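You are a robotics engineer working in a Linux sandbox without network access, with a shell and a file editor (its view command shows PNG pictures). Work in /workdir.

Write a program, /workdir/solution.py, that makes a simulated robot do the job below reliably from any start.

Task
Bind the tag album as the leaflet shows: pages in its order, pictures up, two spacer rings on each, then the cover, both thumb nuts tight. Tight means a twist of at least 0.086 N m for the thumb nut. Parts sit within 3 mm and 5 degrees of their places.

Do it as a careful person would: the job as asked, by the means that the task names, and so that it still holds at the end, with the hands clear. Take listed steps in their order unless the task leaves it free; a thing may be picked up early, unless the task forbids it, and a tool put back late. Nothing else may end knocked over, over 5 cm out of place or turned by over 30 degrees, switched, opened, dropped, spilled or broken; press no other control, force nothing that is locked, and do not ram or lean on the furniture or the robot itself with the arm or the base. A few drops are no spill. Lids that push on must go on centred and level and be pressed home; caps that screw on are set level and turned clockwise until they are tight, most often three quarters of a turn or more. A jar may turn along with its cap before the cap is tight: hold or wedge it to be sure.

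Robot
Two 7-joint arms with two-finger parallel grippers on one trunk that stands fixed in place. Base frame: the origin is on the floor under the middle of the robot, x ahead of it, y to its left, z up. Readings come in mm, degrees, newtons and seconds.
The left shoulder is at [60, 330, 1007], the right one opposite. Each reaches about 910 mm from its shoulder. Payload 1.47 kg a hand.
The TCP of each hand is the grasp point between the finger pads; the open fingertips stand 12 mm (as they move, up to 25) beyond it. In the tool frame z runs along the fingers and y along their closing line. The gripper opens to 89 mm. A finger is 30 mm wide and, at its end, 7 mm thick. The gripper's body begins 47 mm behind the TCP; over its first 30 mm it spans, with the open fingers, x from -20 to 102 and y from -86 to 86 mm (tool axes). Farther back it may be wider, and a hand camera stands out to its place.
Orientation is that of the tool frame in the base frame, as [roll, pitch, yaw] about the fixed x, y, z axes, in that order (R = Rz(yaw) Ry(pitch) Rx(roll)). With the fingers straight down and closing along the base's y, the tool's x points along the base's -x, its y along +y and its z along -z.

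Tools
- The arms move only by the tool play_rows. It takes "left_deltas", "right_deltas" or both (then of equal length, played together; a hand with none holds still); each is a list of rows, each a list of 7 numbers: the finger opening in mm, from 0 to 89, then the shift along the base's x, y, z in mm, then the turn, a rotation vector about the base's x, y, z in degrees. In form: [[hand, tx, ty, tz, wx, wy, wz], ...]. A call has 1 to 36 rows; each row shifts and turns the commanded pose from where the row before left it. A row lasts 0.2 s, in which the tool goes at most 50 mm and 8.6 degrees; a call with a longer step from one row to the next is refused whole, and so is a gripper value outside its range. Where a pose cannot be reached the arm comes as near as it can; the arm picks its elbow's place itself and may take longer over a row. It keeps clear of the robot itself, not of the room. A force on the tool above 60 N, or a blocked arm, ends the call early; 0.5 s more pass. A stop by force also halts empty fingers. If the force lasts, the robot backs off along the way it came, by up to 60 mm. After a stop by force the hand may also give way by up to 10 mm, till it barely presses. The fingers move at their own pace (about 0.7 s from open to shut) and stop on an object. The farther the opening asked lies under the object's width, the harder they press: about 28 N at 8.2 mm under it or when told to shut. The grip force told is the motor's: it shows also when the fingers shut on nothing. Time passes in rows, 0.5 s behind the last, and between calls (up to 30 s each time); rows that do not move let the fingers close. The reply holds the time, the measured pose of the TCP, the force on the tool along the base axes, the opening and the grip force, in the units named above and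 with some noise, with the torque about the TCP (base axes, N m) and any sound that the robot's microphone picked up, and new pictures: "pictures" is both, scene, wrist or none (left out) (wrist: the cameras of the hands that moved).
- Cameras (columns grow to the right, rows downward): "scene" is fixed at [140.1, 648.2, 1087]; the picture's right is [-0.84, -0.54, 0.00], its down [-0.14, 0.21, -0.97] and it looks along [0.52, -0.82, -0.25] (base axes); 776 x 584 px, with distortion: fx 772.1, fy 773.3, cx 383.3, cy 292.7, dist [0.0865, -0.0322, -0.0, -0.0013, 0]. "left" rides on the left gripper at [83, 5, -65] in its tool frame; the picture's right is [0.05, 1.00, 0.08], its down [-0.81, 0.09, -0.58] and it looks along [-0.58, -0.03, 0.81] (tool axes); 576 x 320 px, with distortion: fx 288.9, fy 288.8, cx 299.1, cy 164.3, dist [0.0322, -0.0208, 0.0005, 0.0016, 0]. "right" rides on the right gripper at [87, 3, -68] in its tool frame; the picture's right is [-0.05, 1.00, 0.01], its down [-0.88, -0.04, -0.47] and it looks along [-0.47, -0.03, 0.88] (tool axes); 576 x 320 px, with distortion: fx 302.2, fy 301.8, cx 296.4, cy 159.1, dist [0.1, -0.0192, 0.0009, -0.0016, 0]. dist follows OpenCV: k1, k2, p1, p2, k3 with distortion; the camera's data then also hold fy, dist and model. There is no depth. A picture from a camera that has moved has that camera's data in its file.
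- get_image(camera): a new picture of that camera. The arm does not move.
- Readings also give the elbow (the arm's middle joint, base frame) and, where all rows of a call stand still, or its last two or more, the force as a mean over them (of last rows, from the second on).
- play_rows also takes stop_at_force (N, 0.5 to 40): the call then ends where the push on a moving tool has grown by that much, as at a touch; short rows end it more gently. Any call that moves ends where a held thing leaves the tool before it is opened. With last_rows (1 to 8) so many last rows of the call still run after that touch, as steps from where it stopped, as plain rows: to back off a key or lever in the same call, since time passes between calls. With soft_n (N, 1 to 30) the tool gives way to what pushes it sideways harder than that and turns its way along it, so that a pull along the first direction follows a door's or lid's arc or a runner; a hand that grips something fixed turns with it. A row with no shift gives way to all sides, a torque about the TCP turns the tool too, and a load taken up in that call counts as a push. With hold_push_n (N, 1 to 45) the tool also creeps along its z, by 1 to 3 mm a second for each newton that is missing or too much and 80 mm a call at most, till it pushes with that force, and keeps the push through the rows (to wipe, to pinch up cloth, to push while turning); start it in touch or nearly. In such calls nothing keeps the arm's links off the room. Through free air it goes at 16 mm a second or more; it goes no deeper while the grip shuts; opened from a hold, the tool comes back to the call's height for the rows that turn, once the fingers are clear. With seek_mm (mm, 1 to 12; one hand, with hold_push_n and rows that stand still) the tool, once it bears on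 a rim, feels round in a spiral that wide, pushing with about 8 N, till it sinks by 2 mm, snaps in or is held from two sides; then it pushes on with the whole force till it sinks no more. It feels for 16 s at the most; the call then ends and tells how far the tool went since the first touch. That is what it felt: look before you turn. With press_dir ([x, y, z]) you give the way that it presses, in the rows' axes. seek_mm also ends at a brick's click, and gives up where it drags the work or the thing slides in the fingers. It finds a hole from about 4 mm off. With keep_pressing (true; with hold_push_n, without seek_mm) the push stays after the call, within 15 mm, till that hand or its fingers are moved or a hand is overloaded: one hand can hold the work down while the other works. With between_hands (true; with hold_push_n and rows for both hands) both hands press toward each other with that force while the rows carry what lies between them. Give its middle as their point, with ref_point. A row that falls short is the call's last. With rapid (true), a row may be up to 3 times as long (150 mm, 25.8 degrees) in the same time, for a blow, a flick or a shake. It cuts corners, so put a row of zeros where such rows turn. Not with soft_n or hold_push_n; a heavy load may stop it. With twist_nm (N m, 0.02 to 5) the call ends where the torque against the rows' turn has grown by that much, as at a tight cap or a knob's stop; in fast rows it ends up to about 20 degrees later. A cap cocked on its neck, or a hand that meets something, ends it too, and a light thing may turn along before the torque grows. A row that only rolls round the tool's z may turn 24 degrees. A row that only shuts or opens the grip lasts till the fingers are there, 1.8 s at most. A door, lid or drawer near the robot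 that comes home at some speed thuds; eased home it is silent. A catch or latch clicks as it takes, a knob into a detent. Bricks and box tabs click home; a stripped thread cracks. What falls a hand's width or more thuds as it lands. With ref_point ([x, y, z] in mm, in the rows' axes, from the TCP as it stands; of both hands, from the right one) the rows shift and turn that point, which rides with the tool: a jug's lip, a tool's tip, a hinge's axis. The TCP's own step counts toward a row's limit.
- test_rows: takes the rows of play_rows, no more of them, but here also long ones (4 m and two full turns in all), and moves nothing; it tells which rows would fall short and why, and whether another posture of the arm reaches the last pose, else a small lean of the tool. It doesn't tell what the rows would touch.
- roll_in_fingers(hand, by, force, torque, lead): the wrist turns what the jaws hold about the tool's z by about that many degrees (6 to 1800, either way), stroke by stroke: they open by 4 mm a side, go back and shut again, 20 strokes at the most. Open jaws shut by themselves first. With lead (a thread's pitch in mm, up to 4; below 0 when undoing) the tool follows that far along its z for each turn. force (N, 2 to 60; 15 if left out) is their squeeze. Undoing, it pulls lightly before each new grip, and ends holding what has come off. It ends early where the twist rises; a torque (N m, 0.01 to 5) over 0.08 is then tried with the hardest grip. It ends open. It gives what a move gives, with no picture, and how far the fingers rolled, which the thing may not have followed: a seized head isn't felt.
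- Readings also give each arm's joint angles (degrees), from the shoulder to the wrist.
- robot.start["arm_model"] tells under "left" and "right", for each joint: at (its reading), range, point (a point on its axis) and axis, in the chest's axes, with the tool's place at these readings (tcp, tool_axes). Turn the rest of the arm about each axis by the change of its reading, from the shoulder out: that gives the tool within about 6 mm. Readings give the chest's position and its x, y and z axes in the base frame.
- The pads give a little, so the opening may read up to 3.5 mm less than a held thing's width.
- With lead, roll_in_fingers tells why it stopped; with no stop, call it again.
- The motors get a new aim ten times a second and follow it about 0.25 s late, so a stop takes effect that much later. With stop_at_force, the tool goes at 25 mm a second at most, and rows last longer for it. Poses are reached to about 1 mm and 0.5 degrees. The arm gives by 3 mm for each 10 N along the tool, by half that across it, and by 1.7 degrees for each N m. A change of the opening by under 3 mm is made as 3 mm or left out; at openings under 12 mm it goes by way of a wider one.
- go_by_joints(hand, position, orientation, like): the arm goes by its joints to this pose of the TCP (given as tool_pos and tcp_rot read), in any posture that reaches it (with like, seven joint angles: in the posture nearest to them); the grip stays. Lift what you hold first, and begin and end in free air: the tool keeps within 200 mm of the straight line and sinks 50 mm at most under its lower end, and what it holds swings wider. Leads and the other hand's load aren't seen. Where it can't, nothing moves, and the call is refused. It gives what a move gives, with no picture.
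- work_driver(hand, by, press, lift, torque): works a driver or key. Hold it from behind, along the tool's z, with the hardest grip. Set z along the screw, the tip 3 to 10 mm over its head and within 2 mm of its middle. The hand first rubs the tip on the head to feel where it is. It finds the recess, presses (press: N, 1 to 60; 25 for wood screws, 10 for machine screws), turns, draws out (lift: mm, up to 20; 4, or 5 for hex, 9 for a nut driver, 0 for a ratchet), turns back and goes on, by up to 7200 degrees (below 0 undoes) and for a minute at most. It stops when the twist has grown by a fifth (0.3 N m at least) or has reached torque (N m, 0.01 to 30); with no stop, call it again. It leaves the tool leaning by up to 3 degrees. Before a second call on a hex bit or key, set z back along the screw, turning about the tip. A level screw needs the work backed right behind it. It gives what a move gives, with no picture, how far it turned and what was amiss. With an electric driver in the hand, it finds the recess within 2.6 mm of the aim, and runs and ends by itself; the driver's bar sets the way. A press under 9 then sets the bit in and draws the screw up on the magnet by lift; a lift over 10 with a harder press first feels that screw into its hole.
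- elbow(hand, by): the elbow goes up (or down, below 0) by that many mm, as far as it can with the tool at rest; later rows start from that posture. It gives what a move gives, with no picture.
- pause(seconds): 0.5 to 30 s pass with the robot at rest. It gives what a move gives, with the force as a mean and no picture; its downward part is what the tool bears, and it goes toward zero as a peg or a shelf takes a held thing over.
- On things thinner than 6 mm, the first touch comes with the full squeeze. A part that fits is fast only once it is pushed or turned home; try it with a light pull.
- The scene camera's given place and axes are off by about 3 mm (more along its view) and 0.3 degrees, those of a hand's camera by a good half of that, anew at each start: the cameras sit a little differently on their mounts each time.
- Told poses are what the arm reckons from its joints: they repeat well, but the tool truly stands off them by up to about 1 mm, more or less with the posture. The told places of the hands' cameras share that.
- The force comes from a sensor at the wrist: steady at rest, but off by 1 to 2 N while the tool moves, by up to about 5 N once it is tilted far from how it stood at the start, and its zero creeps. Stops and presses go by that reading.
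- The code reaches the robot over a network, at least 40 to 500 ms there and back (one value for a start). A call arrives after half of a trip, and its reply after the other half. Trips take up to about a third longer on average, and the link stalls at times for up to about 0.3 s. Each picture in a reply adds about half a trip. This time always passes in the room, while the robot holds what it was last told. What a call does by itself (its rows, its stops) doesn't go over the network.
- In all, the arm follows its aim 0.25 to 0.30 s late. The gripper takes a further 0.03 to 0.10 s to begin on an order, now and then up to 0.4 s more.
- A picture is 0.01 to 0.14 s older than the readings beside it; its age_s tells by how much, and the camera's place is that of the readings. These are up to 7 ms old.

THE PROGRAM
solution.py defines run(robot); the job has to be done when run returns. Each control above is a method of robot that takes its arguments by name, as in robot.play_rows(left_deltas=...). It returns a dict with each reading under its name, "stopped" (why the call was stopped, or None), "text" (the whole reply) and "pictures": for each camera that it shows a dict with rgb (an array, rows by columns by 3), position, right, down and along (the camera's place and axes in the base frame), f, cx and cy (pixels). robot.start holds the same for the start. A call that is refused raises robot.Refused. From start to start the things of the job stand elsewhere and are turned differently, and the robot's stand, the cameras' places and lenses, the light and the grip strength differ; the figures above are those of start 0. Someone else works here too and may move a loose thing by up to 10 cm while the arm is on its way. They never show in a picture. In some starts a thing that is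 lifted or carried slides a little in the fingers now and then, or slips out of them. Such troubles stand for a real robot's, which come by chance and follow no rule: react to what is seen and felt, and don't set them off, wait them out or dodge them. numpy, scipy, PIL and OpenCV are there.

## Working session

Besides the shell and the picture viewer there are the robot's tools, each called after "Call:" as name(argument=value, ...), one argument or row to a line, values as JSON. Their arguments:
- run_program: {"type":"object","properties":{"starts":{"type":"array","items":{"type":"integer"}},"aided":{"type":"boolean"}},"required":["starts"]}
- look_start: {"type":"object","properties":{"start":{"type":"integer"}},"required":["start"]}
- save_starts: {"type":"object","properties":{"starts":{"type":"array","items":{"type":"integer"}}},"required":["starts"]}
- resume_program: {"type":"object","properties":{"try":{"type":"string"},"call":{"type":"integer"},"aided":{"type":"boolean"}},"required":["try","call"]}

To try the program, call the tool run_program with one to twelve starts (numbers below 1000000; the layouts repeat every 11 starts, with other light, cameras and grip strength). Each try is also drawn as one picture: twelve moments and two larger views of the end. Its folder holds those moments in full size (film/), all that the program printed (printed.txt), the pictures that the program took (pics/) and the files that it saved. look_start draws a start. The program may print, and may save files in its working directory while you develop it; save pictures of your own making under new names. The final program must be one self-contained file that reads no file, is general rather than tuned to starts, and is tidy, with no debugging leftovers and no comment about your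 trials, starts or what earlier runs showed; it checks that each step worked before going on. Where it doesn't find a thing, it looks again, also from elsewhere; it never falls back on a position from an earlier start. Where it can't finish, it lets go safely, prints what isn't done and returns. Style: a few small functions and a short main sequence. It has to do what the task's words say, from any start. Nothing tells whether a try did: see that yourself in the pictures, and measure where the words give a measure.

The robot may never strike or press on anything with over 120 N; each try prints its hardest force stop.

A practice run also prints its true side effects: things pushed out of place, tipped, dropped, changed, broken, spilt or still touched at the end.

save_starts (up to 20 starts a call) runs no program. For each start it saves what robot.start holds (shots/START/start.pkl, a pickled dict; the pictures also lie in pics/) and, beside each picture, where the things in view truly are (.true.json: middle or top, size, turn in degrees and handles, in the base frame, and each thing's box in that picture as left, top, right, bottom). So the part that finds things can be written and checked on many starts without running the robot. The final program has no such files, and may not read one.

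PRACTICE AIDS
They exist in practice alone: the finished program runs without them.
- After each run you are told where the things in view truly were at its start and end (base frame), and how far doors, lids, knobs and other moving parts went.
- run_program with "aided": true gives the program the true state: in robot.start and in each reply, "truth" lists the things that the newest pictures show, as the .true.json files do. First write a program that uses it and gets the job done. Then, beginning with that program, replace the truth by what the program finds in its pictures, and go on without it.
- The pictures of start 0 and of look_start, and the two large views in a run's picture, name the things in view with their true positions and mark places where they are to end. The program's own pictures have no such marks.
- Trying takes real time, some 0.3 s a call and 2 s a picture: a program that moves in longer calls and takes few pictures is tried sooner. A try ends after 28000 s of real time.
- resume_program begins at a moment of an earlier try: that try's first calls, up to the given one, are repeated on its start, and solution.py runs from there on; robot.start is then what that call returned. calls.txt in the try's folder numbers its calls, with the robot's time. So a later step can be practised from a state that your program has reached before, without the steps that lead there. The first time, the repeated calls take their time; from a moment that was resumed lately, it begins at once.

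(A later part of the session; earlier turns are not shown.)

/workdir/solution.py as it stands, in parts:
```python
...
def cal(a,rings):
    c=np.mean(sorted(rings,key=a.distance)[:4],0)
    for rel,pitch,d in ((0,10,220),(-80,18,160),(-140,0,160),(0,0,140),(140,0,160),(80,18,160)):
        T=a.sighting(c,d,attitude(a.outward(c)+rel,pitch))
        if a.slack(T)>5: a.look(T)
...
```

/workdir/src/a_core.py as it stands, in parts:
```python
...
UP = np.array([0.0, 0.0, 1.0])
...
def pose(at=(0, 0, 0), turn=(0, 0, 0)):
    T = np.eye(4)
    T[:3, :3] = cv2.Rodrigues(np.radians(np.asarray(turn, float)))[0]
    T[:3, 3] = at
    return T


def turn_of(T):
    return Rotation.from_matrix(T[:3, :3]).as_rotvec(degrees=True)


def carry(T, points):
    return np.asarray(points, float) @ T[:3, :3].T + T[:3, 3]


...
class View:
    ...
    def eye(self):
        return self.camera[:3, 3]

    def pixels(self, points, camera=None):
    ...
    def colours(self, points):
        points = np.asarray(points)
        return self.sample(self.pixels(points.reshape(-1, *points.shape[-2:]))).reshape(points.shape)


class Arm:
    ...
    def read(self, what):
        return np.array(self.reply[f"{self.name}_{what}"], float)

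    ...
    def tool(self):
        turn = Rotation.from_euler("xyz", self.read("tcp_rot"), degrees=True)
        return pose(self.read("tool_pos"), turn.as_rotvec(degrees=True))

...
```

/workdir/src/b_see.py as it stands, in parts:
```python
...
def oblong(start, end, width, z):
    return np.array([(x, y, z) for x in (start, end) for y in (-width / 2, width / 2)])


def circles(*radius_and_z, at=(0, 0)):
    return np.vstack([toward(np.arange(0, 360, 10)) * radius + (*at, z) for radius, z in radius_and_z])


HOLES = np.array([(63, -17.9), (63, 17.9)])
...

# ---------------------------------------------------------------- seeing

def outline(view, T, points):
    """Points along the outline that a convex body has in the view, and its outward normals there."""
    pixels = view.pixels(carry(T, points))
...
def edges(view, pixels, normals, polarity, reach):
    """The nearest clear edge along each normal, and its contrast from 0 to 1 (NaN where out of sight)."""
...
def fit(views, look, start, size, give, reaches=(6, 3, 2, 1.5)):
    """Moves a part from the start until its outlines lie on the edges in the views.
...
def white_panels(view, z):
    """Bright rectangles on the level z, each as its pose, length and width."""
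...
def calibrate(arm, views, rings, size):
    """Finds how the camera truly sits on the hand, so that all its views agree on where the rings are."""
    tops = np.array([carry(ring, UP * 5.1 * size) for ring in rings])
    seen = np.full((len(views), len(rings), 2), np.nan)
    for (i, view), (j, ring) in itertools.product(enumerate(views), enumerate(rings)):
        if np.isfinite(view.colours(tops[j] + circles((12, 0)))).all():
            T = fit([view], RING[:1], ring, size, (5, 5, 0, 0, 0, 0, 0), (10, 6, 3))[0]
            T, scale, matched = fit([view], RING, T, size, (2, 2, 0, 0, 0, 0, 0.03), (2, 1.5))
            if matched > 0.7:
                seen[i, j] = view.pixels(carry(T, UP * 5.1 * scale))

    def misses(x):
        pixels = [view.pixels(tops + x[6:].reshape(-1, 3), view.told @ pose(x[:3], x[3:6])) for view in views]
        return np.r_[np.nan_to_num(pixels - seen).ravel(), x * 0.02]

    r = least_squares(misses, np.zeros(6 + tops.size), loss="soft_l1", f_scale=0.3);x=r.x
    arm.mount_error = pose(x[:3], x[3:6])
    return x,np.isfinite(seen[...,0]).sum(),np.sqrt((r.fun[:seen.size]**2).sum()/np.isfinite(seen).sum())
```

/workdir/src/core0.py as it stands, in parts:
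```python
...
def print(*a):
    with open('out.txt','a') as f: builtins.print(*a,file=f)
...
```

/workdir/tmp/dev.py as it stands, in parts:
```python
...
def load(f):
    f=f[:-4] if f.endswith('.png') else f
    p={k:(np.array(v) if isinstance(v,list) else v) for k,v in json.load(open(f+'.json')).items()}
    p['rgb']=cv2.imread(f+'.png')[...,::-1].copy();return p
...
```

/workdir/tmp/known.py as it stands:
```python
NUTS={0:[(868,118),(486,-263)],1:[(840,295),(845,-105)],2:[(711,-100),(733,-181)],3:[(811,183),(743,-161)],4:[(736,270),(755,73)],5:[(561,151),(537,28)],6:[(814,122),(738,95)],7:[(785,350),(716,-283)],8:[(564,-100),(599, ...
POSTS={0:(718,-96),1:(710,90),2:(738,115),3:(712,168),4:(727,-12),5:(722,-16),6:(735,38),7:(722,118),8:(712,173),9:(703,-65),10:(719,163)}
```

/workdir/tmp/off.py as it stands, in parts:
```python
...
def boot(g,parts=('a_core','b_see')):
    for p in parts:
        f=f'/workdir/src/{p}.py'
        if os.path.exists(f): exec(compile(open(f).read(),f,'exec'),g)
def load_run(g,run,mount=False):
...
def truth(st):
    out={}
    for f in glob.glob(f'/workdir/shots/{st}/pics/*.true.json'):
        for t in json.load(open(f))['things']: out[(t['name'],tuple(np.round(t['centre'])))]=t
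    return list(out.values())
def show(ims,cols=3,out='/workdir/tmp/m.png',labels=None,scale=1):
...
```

```bash
cd /workdir && cat >> tmp/off.py <<'E'
def load_st(g,st):
    run=f'010_start{st}' if st<11 else f'012_start{st}'
    arms,V=load_run(g,run);CAL=pickle.load(open('/workdir/tmp/cal.pkl','rb'))
    for a in arms.values(): a.mount_error=CAL[run,a.name]
    T=truth(st%11);s=np.mean([t['size'][0]/(155 if 'page' in t['name'] else 159) for t in T if t['name']!='spacer ring'])
    return arms,V,T,s
def overlay(g,v,look,T,s,half=60,zoom=3,at=None,gain=1):
    c=v.pixels(T[:3,3] if at is None else at);im=cv2.getRectSubPix(v.picture['rgb'],(2*half+1,2*half+1),tuple(map(float,np.round(c))))
    im=cv2.resize(np.clip(im*(gain or 235/max(np.percentile(im,99),1)*1.),0,255).astype('u1'),None,fx=zoom,fy=zoom,interpolation=cv2.INTER_CUBIC)
    for b,_ in look:
        for p in v.pixels(g['carry'](T,g['outline'](v,T,b*s)[0])):
            q=np.round((p-np.round(c)+half+.5)*zoom-.5).astype(int)
            if 0<=q[0]<im.shape[1] and 0<=q[1]<im.shape[0]: im[q[1],q[0]]=(0,255,0)
    return im
E
cat > tmp/t7.py <<'E'
import sys;sys.path.insert(0,'tmp')
from off import *
import warnings;warnings.simplefilter('ignore')
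boot(globals())
from known import *
acc={};R={}
def add(k,vs,P,s,z):
    y,x=np.mgrid[-35:35.01:.125,-90:90.01:.125]
    for v in vs:
        I=v.colours(carry(P,np.dstack([x,y,0*x+z])*s));I=cv2.GaussianBlur(I/np.nanmean(I),(0,0),1.5)
        acc.setdefault(k,[]).append(np.float32(np.stack([norm(np.gradient(I,axis=1),axis=2),norm(np.gradient(I,axis=0),axis=2)])))
    a=np.array(acc.pop(k));S[k]=S.get(k,0)+np.nansum(a,0);N[k]=N.get(k,0)+np.isfinite(a).sum(0)
S={};N={}
for st in range(11,22):
    arms,V,T,s=load_st(globals(),st)
    for t in T:
        if t['name']=='spacer ring': continue
        P0=pose((*t['centre'][:2],t['foot_top_z'][0]),UP*(t['yaw']+180))
        vs=sorted([v for v in V if 'card' in v.tag],key=lambda v:norm(carry(v.camera,(0,0,0))+200*v.tool[:3,:3]@(-.375,0,.927)-P0[:3,3]))[:2]
        k='page' if 'page' in t['name'] else 'front'
        P,sz,q=fit(vs,(PAGE if k=='page' else FRONT)[:1],P0,s,(3,3,3,2,2,2,.03))
        R.setdefault(k,[]).append([*(inv(P0)@P)[:3,3],*turn_of(inv(P0)@P),(sz/s-1)*100,q])
        if k=='page': add('page top',vs,P,s,6.7);add('page sheet',vs,P,s,1.5)
        else: add('front',vs,P,s,5)
for k in R: print(k,np.mean(R[k],0),np.std(R[k],0),np.min(R[k],0)[-1])
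from scipy.signal import find_peaks
ims=[]
for k in S:
    G=S[k]/N[k];ims.append(np.hypot(*G)*2000)
    for nm,pr,o in (('x',G[0][280-80:280+80].mean(0),-90),('y',G[1][:,720-300:720+80].mean(1),-35),('holex',G[0][280+140:280+147].mean(0),-90),('holey',G[1][:,720+501:720+508].mean(1),-35)):
        print(k,nm,[(float(p/8+o),int(pr[p]*1000)) for p in find_peaks(pr,prominence=.012)[0]])
show(ims,1,scale=.6)
E
python3 tmp/t7.py
```

```text
page [ 0.28  0.03  0.11 -0.31 -0.05 -0.03  0.69  1.  ] [0.53 0.6  0.88 0.88 0.26 0.32 0.44 0.  ] 0.97774365234375
front [ 0.1  -0.16 -0.38  0.2  -0.04 -0.08  0.02  1.  ] [0.59 0.5  1.31 0.72 0.09 0.3  0.29 0.  ] 0.9969512195121951
page top x [(-73.875, 28), (-65.375, 104), (-61.375, 116), (-50.125, 21), (-27.5, 17), (6.25, 16), (28.375, 130), (32.125, 113), (39.375, 30), (73.375, 28)]
page top y [(-23.875, 43), (-19.875, 112), (-17.5, 110), (-3.5, 21), (3.375, 20), (9.75, 28), (17.375, 123), (19.875, 112), (23.75, 62)]
page top holex [(-74.0, 31), (-65.375, 97), (-61.5, 25), (28.375, 29), (32.125, 114), (39.375, 29), (59.5, 38), (73.5, 30)]
page top holey [(-24.75, 29), (-19.125, 23), (16.0, 25), (27.375, 36)]
page sheet x [(-77.625, 48), (-68.875, 48), (-65.375, 78), (-61.625, 56), (27.625, 62), (31.25, 89), (34.625, 43), (38.75, 21), (77.125, 50)]
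page sheet y [(-26.75, 46), (-21.75, 67), (-19.25, 92), (16.625, 72), (19.125, 86), (22.875, 50), (26.875, 49)]
page sheet holex [(-77.625, 52), (-68.875, 48), (-65.5, 51), (27.75, 22), (31.375, 63), (34.75, 42), (38.75, 19), (59.5, 54), (65.375, 64), (77.125, 53)]
page sheet holey [(-26.625, 48), (-20.875, 62), (-15.0, 58), (14.875, 66), (20.625, 62), (26.625, 61)]
front x [(-79.25, 86), (-57.5, 162), (-51.875, 36), (-47.375, 34), (-45.75, 46), (-40.375, 28), (-38.875, 47), (-37.25, 44), (-34.5, 34), (-32.5, 35), (-29.875, 43), (-28.375, 43), (-25.75, 34), (-23.75, 35), (-21.125, 44), (-19.625, 38), (-18.125, 42), (-15.0, 43), (-13.5, 41), (-11.75, 30), (-6.375, 33), (1.625, 70), (11.625, 45), (17.5, 187), (78.875, 91)]
front y [(-28.0, 38), (-17.0, 185), (-3.75, 56), (3.5, 55), (17.0, 176), (27.375, 88)]
front holex [(-79.25, 99), (-57.25, 18), (17.375, 21), (59.375, 34), (65.0, 51), (79.0, 104)]
front holey [(-27.5, 40), (-20.5, 54), (-15.0, 51), (19.75, 51), (27.375, 112)]
```

```bash
cd /workdir && python3 - <<'E'
import re
s=open('src/b_see.py').read()
a=s.index('HOLES =');b=s.index('\n\n\n# ---------------------------------------------------------------- seeing')
s=s[:a]+'''HOLES = np.array([(62.7, -17.8), (62.7, 17.8)])
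RING = [(circles((8.1, 5.1)), 1), (circles((2.9, 5.1)), -1)]
PAGE = [(oblong(-65.1, 32.35, 39.7, 6.7), 1), (oblong(-77.4, 77.4, 53.6, 1.2), 0)]
FRONT = [(oblong(-57.2, 17.8, 34, 5), 1), (np.vstack([oblong(-79.2, 79.2, 55.3, z) for z in (0, 5)]), 0)]
BACK = [(oblong(-70.5, 48, 46, 5), 1)]
POSTS = [(circles((2, 5), (2, 49), (1.3, 52), at=hole), 0) for hole in HOLES]'''+s[b:]
open('src/b_see.py','w').write(s)
E
cat > tmp/t8.py <<'E'
import sys;sys.path.insert(0,'tmp')
from off import *
import warnings;warnings.simplefilter('ignore')
import known
boot(globals())
ims=[];L=[]
for st in range(11,22):
    arms,V,T,s=load_st(globals(),st);z=max(t['foot_top_z'][1] for t in T if 'page' in t['name'])
    c=np.array([*known.POSTS[st%11],z])-(0,74,0)
    P=[f[1] for v in V if 'survey' in v.tag for f in white_panels(v,z) if norm(f[1][:3,3]-c)<40][0]
    if P[1,0]<0: P=P@pose(turn=UP*180)
    P0=P@pose((11.25*s,0,-5))
    for a in arms.values():
        vs=[v for v in V if 'post' in v.tag and v.arm is a];sv=[v for v in V if 'survey' in v.tag and v.arm is a]
        P=fit(sv,BACK,P0,s,(3,3,5,2,2,2,0))[0]
        P,sz,q=fit(vs+sv,BACK,P,s,(3,3,3,2,2,2,.03))
        o=[]
        for k in range(2):
            Q,_,qq=fit(vs,POSTS[k:k+1],P,s,(2,2,2,0,0,0,0),(4,3,2));o+=[(inv(P)@Q)[:3,3].round(1),round(qq,2)]
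        print(st,a.name[0],(P[:3,3]-UP*z).round(1),'tilt',np.degrees(P[2,:2]).round(1),round((sz/s-1)*100,1),round(q,2),*o)
        if a.name=='left' and st<20:
            for v in vs[:2]: ims.append(overlay(globals(),v,BACK+POSTS,P,s,half=62,zoom=2.5,at=carry(P,(62,0,35)),gain=0));L.append(st)
show(ims,6,labels=L)
E
python3 tmp/t8.py
```

```text
11 l [ 710.4 -157.7   -6.6] tilt [-0.3 -0.1] 0.9 0.96 [ 0.5 -0.5  0.3] 0.5 [ 0.4 -0.2  1.6] 0.52
11 r [ 711.3 -158.9   -7.2] tilt [-0.3 -0.5] 0.8 0.99 [ 0.3 -0.5  1.5] 0.54 [ 0.4 -0.1  0. ] 0.68
12 l [719.4  28.2  -3.5] tilt [ 0.  -1.6] 0.5 0.96 [ 0.1 -0.9  0.3] 0.57 [ 0.3 -0.7  0.5] 0.63
12 r [720.   27.6  -7.6] tilt [-0.4  0.4] 0.4 0.96 [ 0.3 -0.6 -0.4] 0.55 [ 0.2 -0.2  0.6] 0.63
13 l [738.   43.7  -6.7] tilt [-0.7 -1.2] 0.3 0.99 [-0.1 -0.6  1.1] 0.54 [ 0.2 -0.2 -0.5] 0.58
13 r [738.4  44.7  -7.1] tilt [0.  0.6] 0.8 0.98 [ 0.5 -0.1  0.4] 0.55 [0.5 0.7 1.6] 0.57
14 l [735.   99.8  -3.1] tilt [-0.3 -0.7] 0.2 0.99 [-0.1 -0.5  1.7] 0.46 [ 0.1 -0.2  0.5] 0.61
14 r [734.9 100.3  -2.7] tilt [-0.   0.3] 0.6 0.9 [0.3 0.  0.1] 0.59 [-0.1  0.5  0.5] 0.54
15 l [732.5 -71.9  -4.9] tilt [-0.8 -0.5] -0.3 0.96 [-0.3 -0.2  1.1] 0.51 [ 0.1 -0.2  0.5] 0.73
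15 r [732.6 -71.9  -5.5] tilt [-0.2 -0.6] 1.0 0.97 [ 0.6 -0.2  1.7] 0.56 [0.6 0.3 1.2] 0.65
16 l [733.2 -87.9  -2.8] tilt [-0.4 -0.1] 0.8 0.65 [ 0.6 -0.4  0.1] 0.52 [0.8 0.3 0.9] 0.66
16 r [733.3 -87.4  -2.6] tilt [-0.  -0.5] 0.6 0.99 [ 0.5 -0.4 -0. ] 0.53 [ 0.4 -0.1  1.1] 0.56
17 l [733.1 -19.2  -5.9] tilt [-0.3 -0.4] 0.4 0.96 [-0.  -0.4  0.1] 0.55 [ 0.3  0.4 -0.6] 0.67
17 r [732.7 -20.2  -7.2] tilt [-0.4 -0.6] 0.6 0.94 [ 0.5 -0.8  1.4] 0.6 [ 0.8 -0.2  1. ] 0.61
18 l [721.6  81.7  -6. ] tilt [-0.6 -1. ] -0.1 0.99 [-0.  -0.6  0.2] 0.59 [ 0.2 -0.3 -0. ] 0.69
18 r [722.6  82.1  -4.5] tilt [-0.3  0.4] 0.9 0.98 [0.3 0.1 1. ] 0.64 [0.3 0.2 1.7] 0.64
19 l [717.7 103.1  -5.8] tilt [-0.4 -0.8] 0.1 0.89 [-0.  -0.7  2.7] 0.54 [ 0.2 -0.3 -0.1] 0.61
19 r [716.9 103.8  -7. ] tilt [-0.5  0.2] -0.1 0.92 [-0.1 -0.8 -1.3] 0.54 [-0.3  0.2 -1.2] 0.49
20 l [ 702.4 -138.6   -5.4] tilt [-0.5 -1.1] -0.5 0.75 [-0.2 -0.5  1. ] 0.58 [-0.2 -0.5  1. ] 0.67
20 r [ 702.7 -139.    -5.7] tilt [ 0.  -0.5] 0.8 0.99 [ 0.8 -0.1  0.9] 0.61 [ 0.4 -0.2  0.7] 0.67
21 l [727.9  86.8  -5.9] tilt [-0.2 -1.2] 0.6 0.98 [-0.2 -0.5  0.9] 0.62 [ 0.5 -0.5  0.1] 0.71
21 r [727.8  86.5  -6.5] tilt [-0.1  0.8] 0.8 0.89 [ 0.4 -0.3  0.2] 0.66 [0.3 0.8 0.2] 0.51
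```

View /workdir/tmp/m.png

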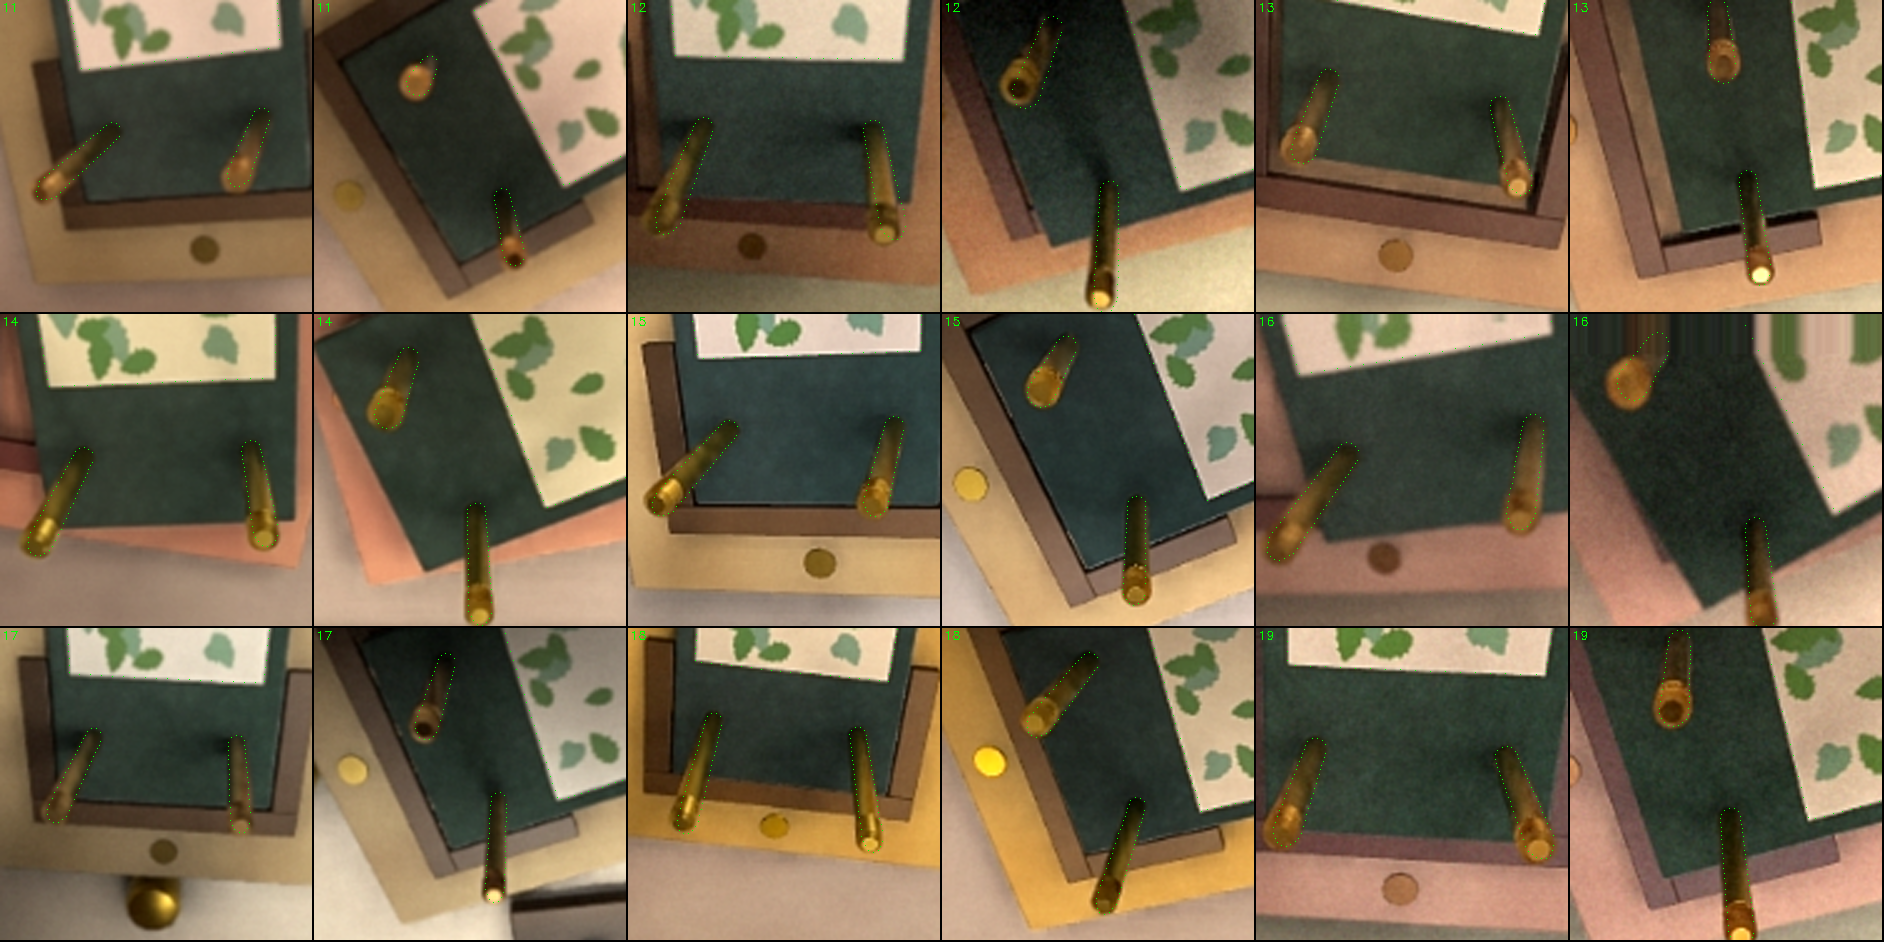

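```bash
cd /workdir && cat > tmp/t9.py <<'E'
import sys;sys.path.insert(0,'tmp')
from off import *
import warnings;warnings.simplefilter('ignore')
import known
boot(globals())
ims=[];L=[]
for st in range(11,22):
    arms,V,T,s=load_st(globals(),st);z=max(t['foot_top_z'][1] for t in T if 'page' in t['name'])
    N=[v for v in V if 'nut' in v.tag]
    for c in known.NUTS[st%11]:
        c=np.array([*c,z-8])
        vs=min((N[:5],N[5:]),key=lambda vs:norm(np.mean([v.eye for v in vs],0)-c))
        for v in vs: ims.append(overlay(globals(),v,[],pose(c),s,half=36,zoom=2.5,gain=0));L.append(st)
show(ims,10,labels=L)
E
python3 tmp/t9.py
```

```text
(no output)
```

View /workdir/tmp/m.png

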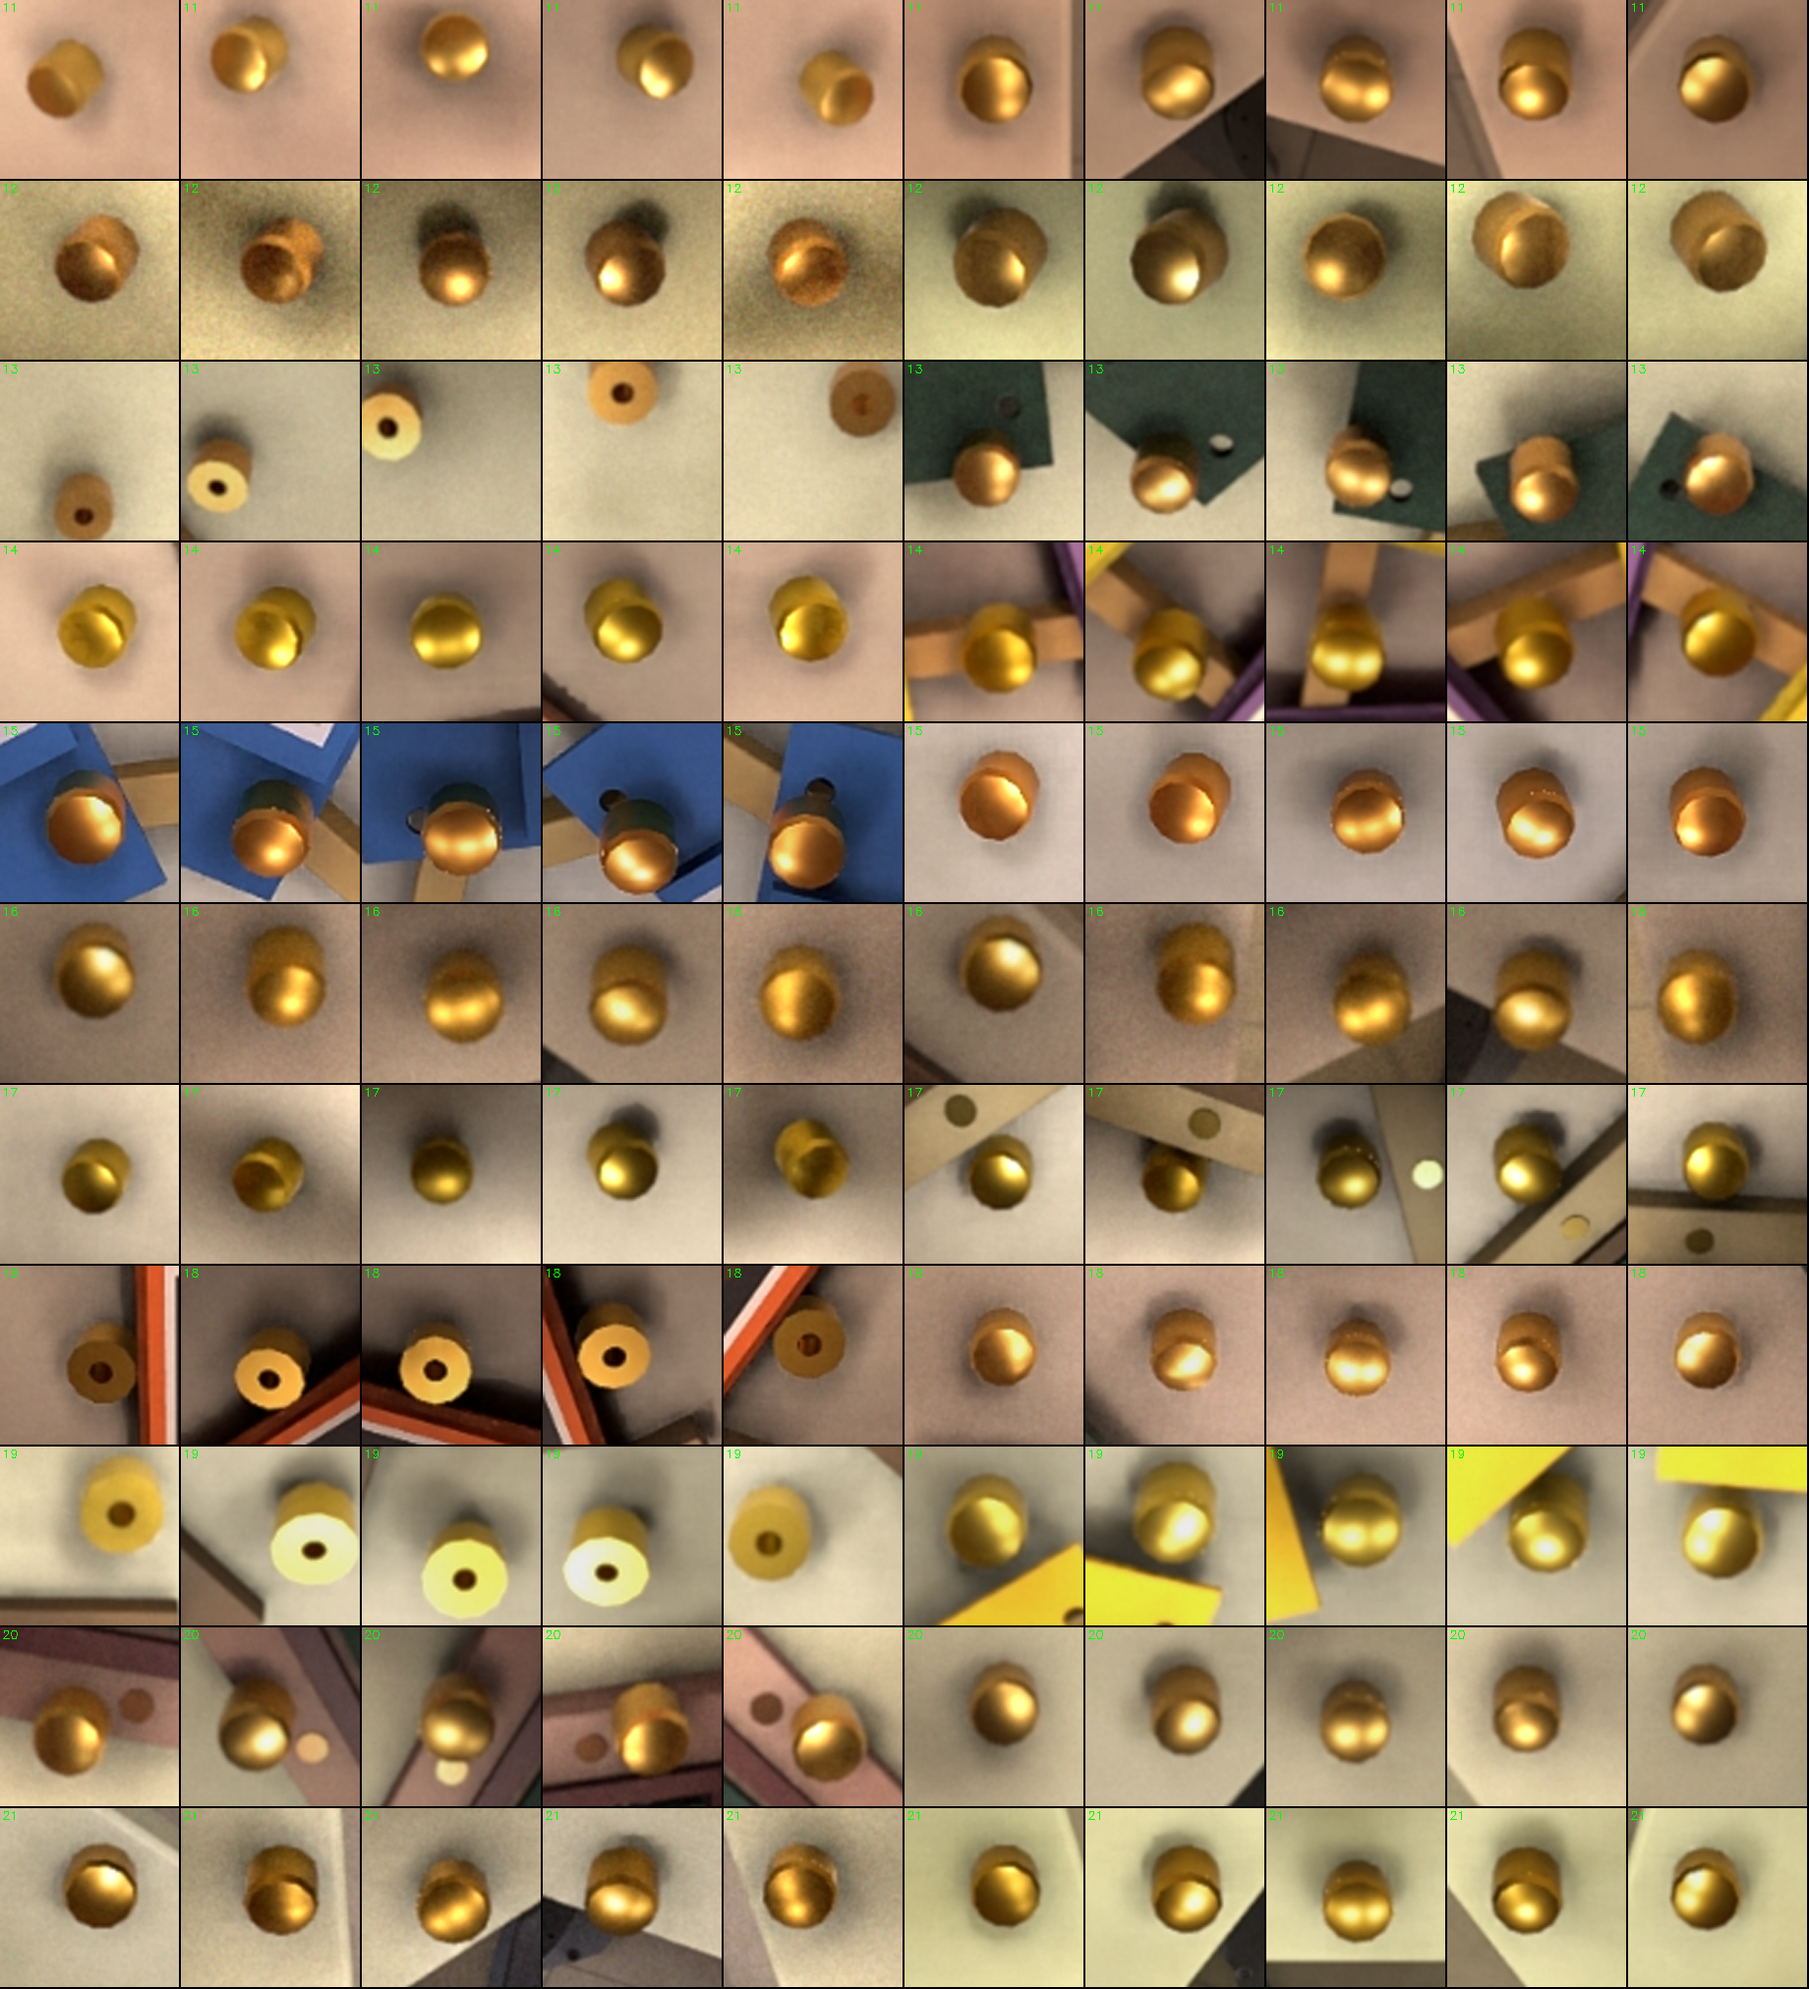

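```bash
cd /workdir && cat > tmp/t10.py <<'E'
import sys;sys.path.insert(0,'tmp')
from off import *
import warnings;warnings.simplefilter('ignore')
import known
boot(globals())
D=[]
for st,ks in ((11,(0,1)),(12,(1,)),(14,(0,)),(15,(1,)),(18,(1,)),(20,(1,)),(21,(0,1)),(13,(0,)),(19,(0,))):
    arms,V,T,s=load_st(globals(),st);z=np.mean([t['foot_top_z'][0] for t in T if 'page' in t['name']])-12.3
    N=[v for v in V if 'nut' in v.tag]
    for k in ks:
        c=np.array([*known.NUTS[st%11][k],z])
        vs=min((N[:5],N[5:]),key=lambda vs:norm(np.mean([v.eye for v in vs],0)-c))
        look=[(circles((8.3,0),(8.3,11),(4,13)),0)]
        P=max((fit(vs,look,pose(c+(dx,dy,0)),s,(5,5,3,0,0,0,0),(10,6,3,2)) for dx in(-12,-6,0,6,12) for dy in(-12,-6,0,6,12)),key=lambda r:r[2])[0]
        R=[]
        for r in (7.8,8,8.2,8.4):
            for h in (9,10,11,12,13,14):
                for r2,h2 in ((3,2),(7.2,1),(7.2,2),(7.6,1.5)):
                    Q,_,q=fit(vs,[(circles((r,0),(r,h),(r2,h+h2)),0)],P,s,(2,2,3,0,0,0,0),(3,1.5))
                    R.append((q,r,h,r2,h2,Q[2,3]-z))
        R.sort(reverse=True);print(st,k,round(s,3),np.array(R[0]),np.mean(R[:8],0))
ims=[]
for st in (2,8):
    arms,V,T,s=load_st(globals(),st);z=np.mean([t['foot_top_z'][0] for t in T if 'page' in t['name']])-4
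    c=np.array([*known.NUTS[st%11][0],z])
    vs=sorted([v for v in V if np.isfinite(v.colours(c+circles((12,0)))).all()],key=lambda v:norm(v.eye-c))[:7]
    ims+=[overlay(globals(),v,[],pose(c),s,half=28,zoom=4,gain=0) for v in vs]
show(ims,7)
E
python3 tmp/t10.py; grep -h -o '"name": "thumb nut"[^}]*' shots/*/pics/*.true.json runs/*/pics/*.true.json 2>/dev/null | head -3; python3 - <<'E'
import pickle,glob
seen=set()
for f in sorted(glob.glob('/workdir/runs/01[02]*/views.pkl')):
    for v in pickle.load(open(f,'rb')):
        for t in v['truth'] or []:
            if 'nut' in t['name'] and (f,str(t['centre'])) not in seen: seen.add((f,str(t['centre'])));print(f[14:26],t)
E
```

```text
11 0 1.0 [ 0.92  7.8  12.    7.6   1.5  -0.65] [ 0.87  7.82 12.12  6.3   1.69 -0.46]
11 1 1.0 [ 0.86  8.2  11.    7.2   2.   -0.37] [ 0.84  8.15 11.62  6.88  1.62 -0.76]
12 1 1.064 [ 0.69  8.2  11.    7.6   1.5  -4.69] [ 0.68  8.15 11.25  6.25  1.62 -4.7 ]
14 0 1.084 [ 0.88  8.   12.    7.2   1.    0.65] [ 0.88  8.08 11.12  6.78  1.75  0.98]
15 1 1.0 [ 0.91  8.2  11.    7.6   1.5   0.31] [ 0.9   8.15 11.75  6.83  1.69 -0.11]
18 1 1.013 [ 0.9   8.4  10.    7.6   1.5   2.15] [ 0.88  8.23 11.25  6.78  1.75  1.4 ]
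20 1 0.981 [ 0.92  8.2  11.    7.2   2.   -0.08] [ 0.89  8.1  11.5   6.25  1.62 -0.37]
21 0 1.027 [ 0.94  8.   12.    7.6   1.5  -0.17] [ 0.92  8.13 11.88  6.78  1.62  0.16]
21 1 1.027 [ 0.97  8.2  11.    7.6   1.5   0.41] [ 0.96  8.2  11.5   6.25  1.62  0.2 ]
13 0 0.949 [ 0.93  8.2  11.    7.2   2.    3.64] [ 0.91  8.2  11.    5.68  1.56  3.73]
19 0 1.039 [ 0.78  8.   13.    7.2   1.    2.52] [ 0.77  8.08 11.88  6.83  1.56  2.91]
```

View /workdir/tmp/m.png

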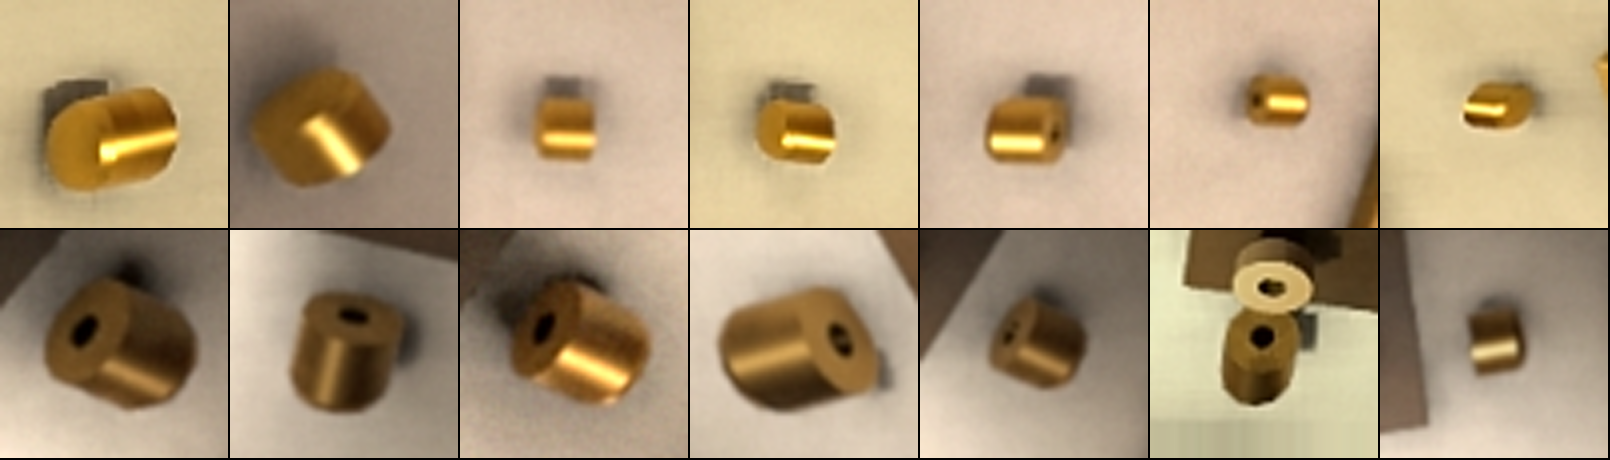

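```bash
cd /workdir && sed -i 's/    return x,np.isfinite(seen/    calibrate.res=np.where(np.isfinite(seen),r.fun[:seen.size].reshape(seen.shape),np.nan)\n    return x,np.isfinite(seen/' src/b_see.py && cat > tmp/t11.py <<'E'
import sys;sys.path.insert(0,'tmp')
from off import *
import warnings;warnings.simplefilter('ignore')
boot(globals())
ims=[]
for st,h in ((12,'right'),(18,'right'),(0,'right'),(11,'left')):
    arms,V,T,s=load_st(globals(),st);a=arms[h]
    rings=[pose(np.array(t['centre'])-UP*2.55*s) for t in T if t['name']=='spacer ring']
    for tags in (('cal','survey'),('cal',)):
        vs=[v for v in V if v.arm is a and any(t in v.tag for t in tags)]
        x,n,rms=calibrate(a,vs,rings,s)
        print(st,h,n,round(rms,2),x[:6],x[6:].reshape(-1,3).mean(0))
        print('   ',' '.join('%s%d(%.1f,%.1f|%.2f)'%(v.tag[0],np.isfinite(r[:,0]).sum(),*np.nanmean(r,0),np.nanstd(r,0).mean()) for v,r in zip(vs,calibrate.res) if np.isfinite(r).any()))
    ims.append([v for v in V if v.arm is a and 'survey' in v.tag][2].picture['rgb'][180:])
show(ims,2,scale=1.6)
E
python3 tmp/t11.py
```

```text
12 right 56 0.66 [-0.49  1.16  0.73 -0.07 -0.14  0.11] [ 0.27 -0.21 -2.36]
    s5(0.1,-0.1|0.11) s1(-0.1,0.1|0.00) s3(-0.1,-0.0|0.11) s10(0.1,-0.1|0.24) c6(0.1,-0.1|0.13) c6(-0.3,0.3|0.31) c8(1.2,1.3|0.43) c4(0.5,-0.5|0.12) c8(-1.3,-0.1|0.19) c5(-0.2,-0.1|0.13)
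12 right 37 0.73 [-0.17  0.88  0.3  -0.22 -0.01 -0.97] [-0.14  0.43 -2.62]
    c6(0.1,-0.3|0.25) c6(-0.3,0.2|0.43) c8(1.1,1.0|0.60) c4(0.4,-0.2|0.15) c8(-0.9,-0.2|0.31) c5(-0.2,-0.1|0.27)
18 right 52 0.43 [-2.56  0.24 -2.84 -0.04  0.21  0.04] [0.81 0.61 1.02]
    s2(-0.0,-0.1|0.16) s9(-0.0,0.1|0.20) c6(-0.4,0.3|0.08) c8(0.1,-0.2|0.17) c9(-0.7,-0.7|0.30) c4(-0.2,0.2|0.07) c9(0.7,0.1|0.11) c5(0.1,0.0|0.05)
18 right 41 0.38 [-1.81 -0.   -3.67 -0.18 -0.61  2.59] [ 3.45 -0.05  1.61]
    c6(-0.1,0.1|0.11) c8(0.1,-0.1|0.13) c9(-0.7,-0.3|0.35) c4(-0.3,0.3|0.16) c9(0.5,-0.0|0.21) c5(0.2,0.0|0.08)
0 right 72 0.19 [-1.39  0.47 -4.47 -0.11  0.21 -0.08] [ 0.71 -1.65 -1.75]
    s1(-0.1,0.4|0.00) s10(0.1,0.0|0.06) s10(0.1,-0.1|0.11) c9(-0.1,0.1|0.05) c8(-0.1,0.1|0.11) c8(0.3,-0.2|0.11) c6(0.1,-0.2|0.11) c9(-0.1,0.3|0.12) c5(-0.1,-0.3|0.05) c6(0.0,0.1|0.08)
0 right 51 0.18 [-1.01  0.41 -5.18 -0.15  0.08 -0.13] [ 0.83 -1.53 -1.68]
    c9(0.0,0.0|0.07) c8(-0.1,0.1|0.10) c8(0.3,-0.2|0.08) c6(0.0,-0.2|0.06) c9(-0.1,0.3|0.07) c5(-0.1,-0.2|0.03) c6(0.0,0.1|0.06)
11 left 56 0.39 [ 0.67  1.35 -1.79  0.06  0.21  0.05] [-0.72  0.18 -0.36]
    s2(-0.5,-0.2|0.17) s1(-0.1,-0.2|0.00) s9(0.1,0.0|0.07) c7(-0.1,0.0|0.15) c5(0.1,0.3|0.07) c9(-0.5,-0.8|0.35) c5(-0.2,0.3|0.22) c10(0.3,0.2|0.23) c8(0.1,-0.2|0.13)
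11 left 44 0.4 [ 0.76  0.95 -1.13 -0.05  0.23 -0.28] [-0.46  0.5  -0.16]
    c7(-0.0,-0.1|0.12) c5(0.1,0.2|0.08) c9(-0.4,-0.8|0.37) c5(-0.1,0.3|0.13) c10(0.3,0.2|0.19) c8(0.1,-0.1|0.16)
```

View /workdir/tmp/m.png

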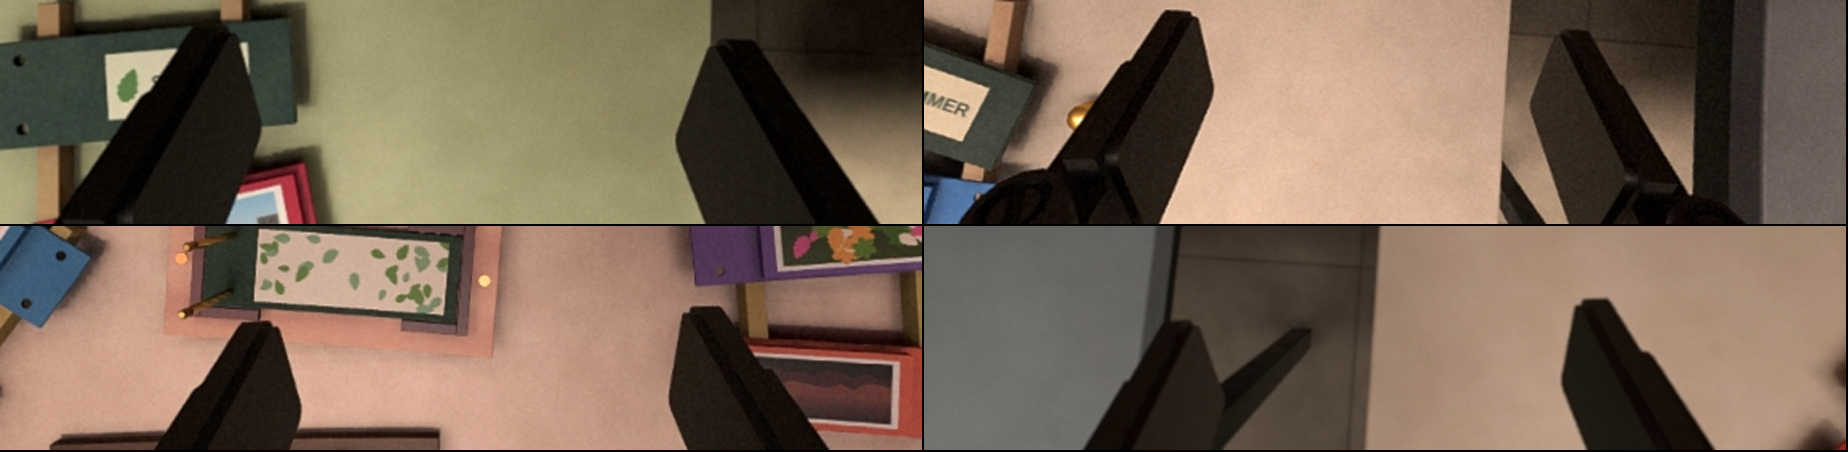

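```bash
cd /workdir && cat > tmp/t12.py <<'E'
import sys;sys.path.insert(0,'tmp')
from off import *
import warnings,copy;warnings.simplefilter('ignore')
boot(globals())
D=[]
for st in range(22):
    arms,V,T,s=load_st(globals(),st)
    for a in arms.values():
        vs=[v for v in V if v.arm is a and 'survey' in v.tag]
        v=copy.copy(vs[0]);v.image=cv2.GaussianBlur(np.float32(np.mean([w.picture['rgb'] for w in vs],0)),(0,0),.6)
        D.append(v)
def model(p,w=88.8):
    a,tip,rc,yi,t,ins,insz,tp=p
    def slab(a,tip,ys):
        c=[(sx*(a-rc+rc*np.cos(q)),tip-rc+rc*np.sin(q)) for sx in(1,-1) for q in np.radians([0,45,90])]+[(a,tip-12),(-a,tip-12)]
        return [(x,w/2+y,z) for x,z in c for y in ys]
    F=np.array(slab(a,tip,(yi,tp))+slab(a-ins,tip-insz,(tp,t)))
    return [(F,-1),(F*(1,-1,1),-1)]
def run(p,reaches=(3,1.5),X=None):
    X2=[];R=[]
    for k,v in enumerate(D):
        T,_,q=fit([v],model(p),v.tool@pose(X[k] if X is not None else (0,0,0)),1,(3,3,3,0,0,0,0),reaches)
        X2.append((inv(v.tool)@T)[:3,3]);e=[]
        for b,pol in model(p):
            P,n=outline(v,T,b);px=v.pixels(carry(T,P));f,c=edges(v,px,n,pol,2);ok=P[:,2]>p[1]-11.5
            e.append((((px-f)*n).sum(1))[ok&(c>.5)])
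        R.append(np.sqrt(np.mean(np.minimum(np.concatenate(e)**2,1))))
    return np.array(X2),np.array(R)
p=np.array([15,12.5,2.5,0,7,.5,.5,2.])
X,R=run(p,(8,4,2,1.5));print(X.mean(0),X.std(0),R.mean())
from scipy.optimize import minimize
def cost(p):
    X2,R=run(p,(2,1.5),X);return R.mean()+.1*(X2.mean(0)**2).sum()
for it in range(2):
    r=minimize(cost,p,method='Nelder-Mead',options=dict(maxfev=260,initial_simplex=np.vstack([p,p+np.eye(8)*.6])));p=r.x
    X,R=run(p,(8,4,2,1.5));print(p,X.mean(0),X.std(0),R.mean(),R.max())
print(X.round(1).reshape(22,6)[[0,1,5,11,12,18,19]])
E
time python3 tmp/t12.py
```

```text
[ 1.4   0.06 -1.81] [0.22 0.21 0.49] 0.48382542360607733
[15.48 12.07  2.38  0.55  7.39  0.1  -0.08  2.41] [-0.01  0.05 -0.48] [0.22 0.22 0.49] 0.2274332459612468 0.4933309941373964
[15.55 11.72  2.5   0.59  7.38  0.1  -0.1   2.8 ] [-0.07  0.05 -0.05] [0.21 0.22 0.49] 0.23008442986995495 0.48753807902275964
[[-0.1 -0.1  0.1 -0.1 -0.3  0.9]
 [-0.3  0.4 -0.4  0.  -0.2 -0.2]
 [ 0.4  0.3 -0.4 -0.3  0.  -0.5]
 [ 0.1  0.  -1.4 -0.   0.2 -0. ]
 [-0.5 -0.1 -0.4 -0.2 -0.1  0. ]
 [-0.   0.1 -0.   0.5  0.4 -0.1]
 [-0.1  0.1  0.2 -0.4  0.4  0.1]]
real	1m26.653s
user	1m26.507s
sys	0m0.224s
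```

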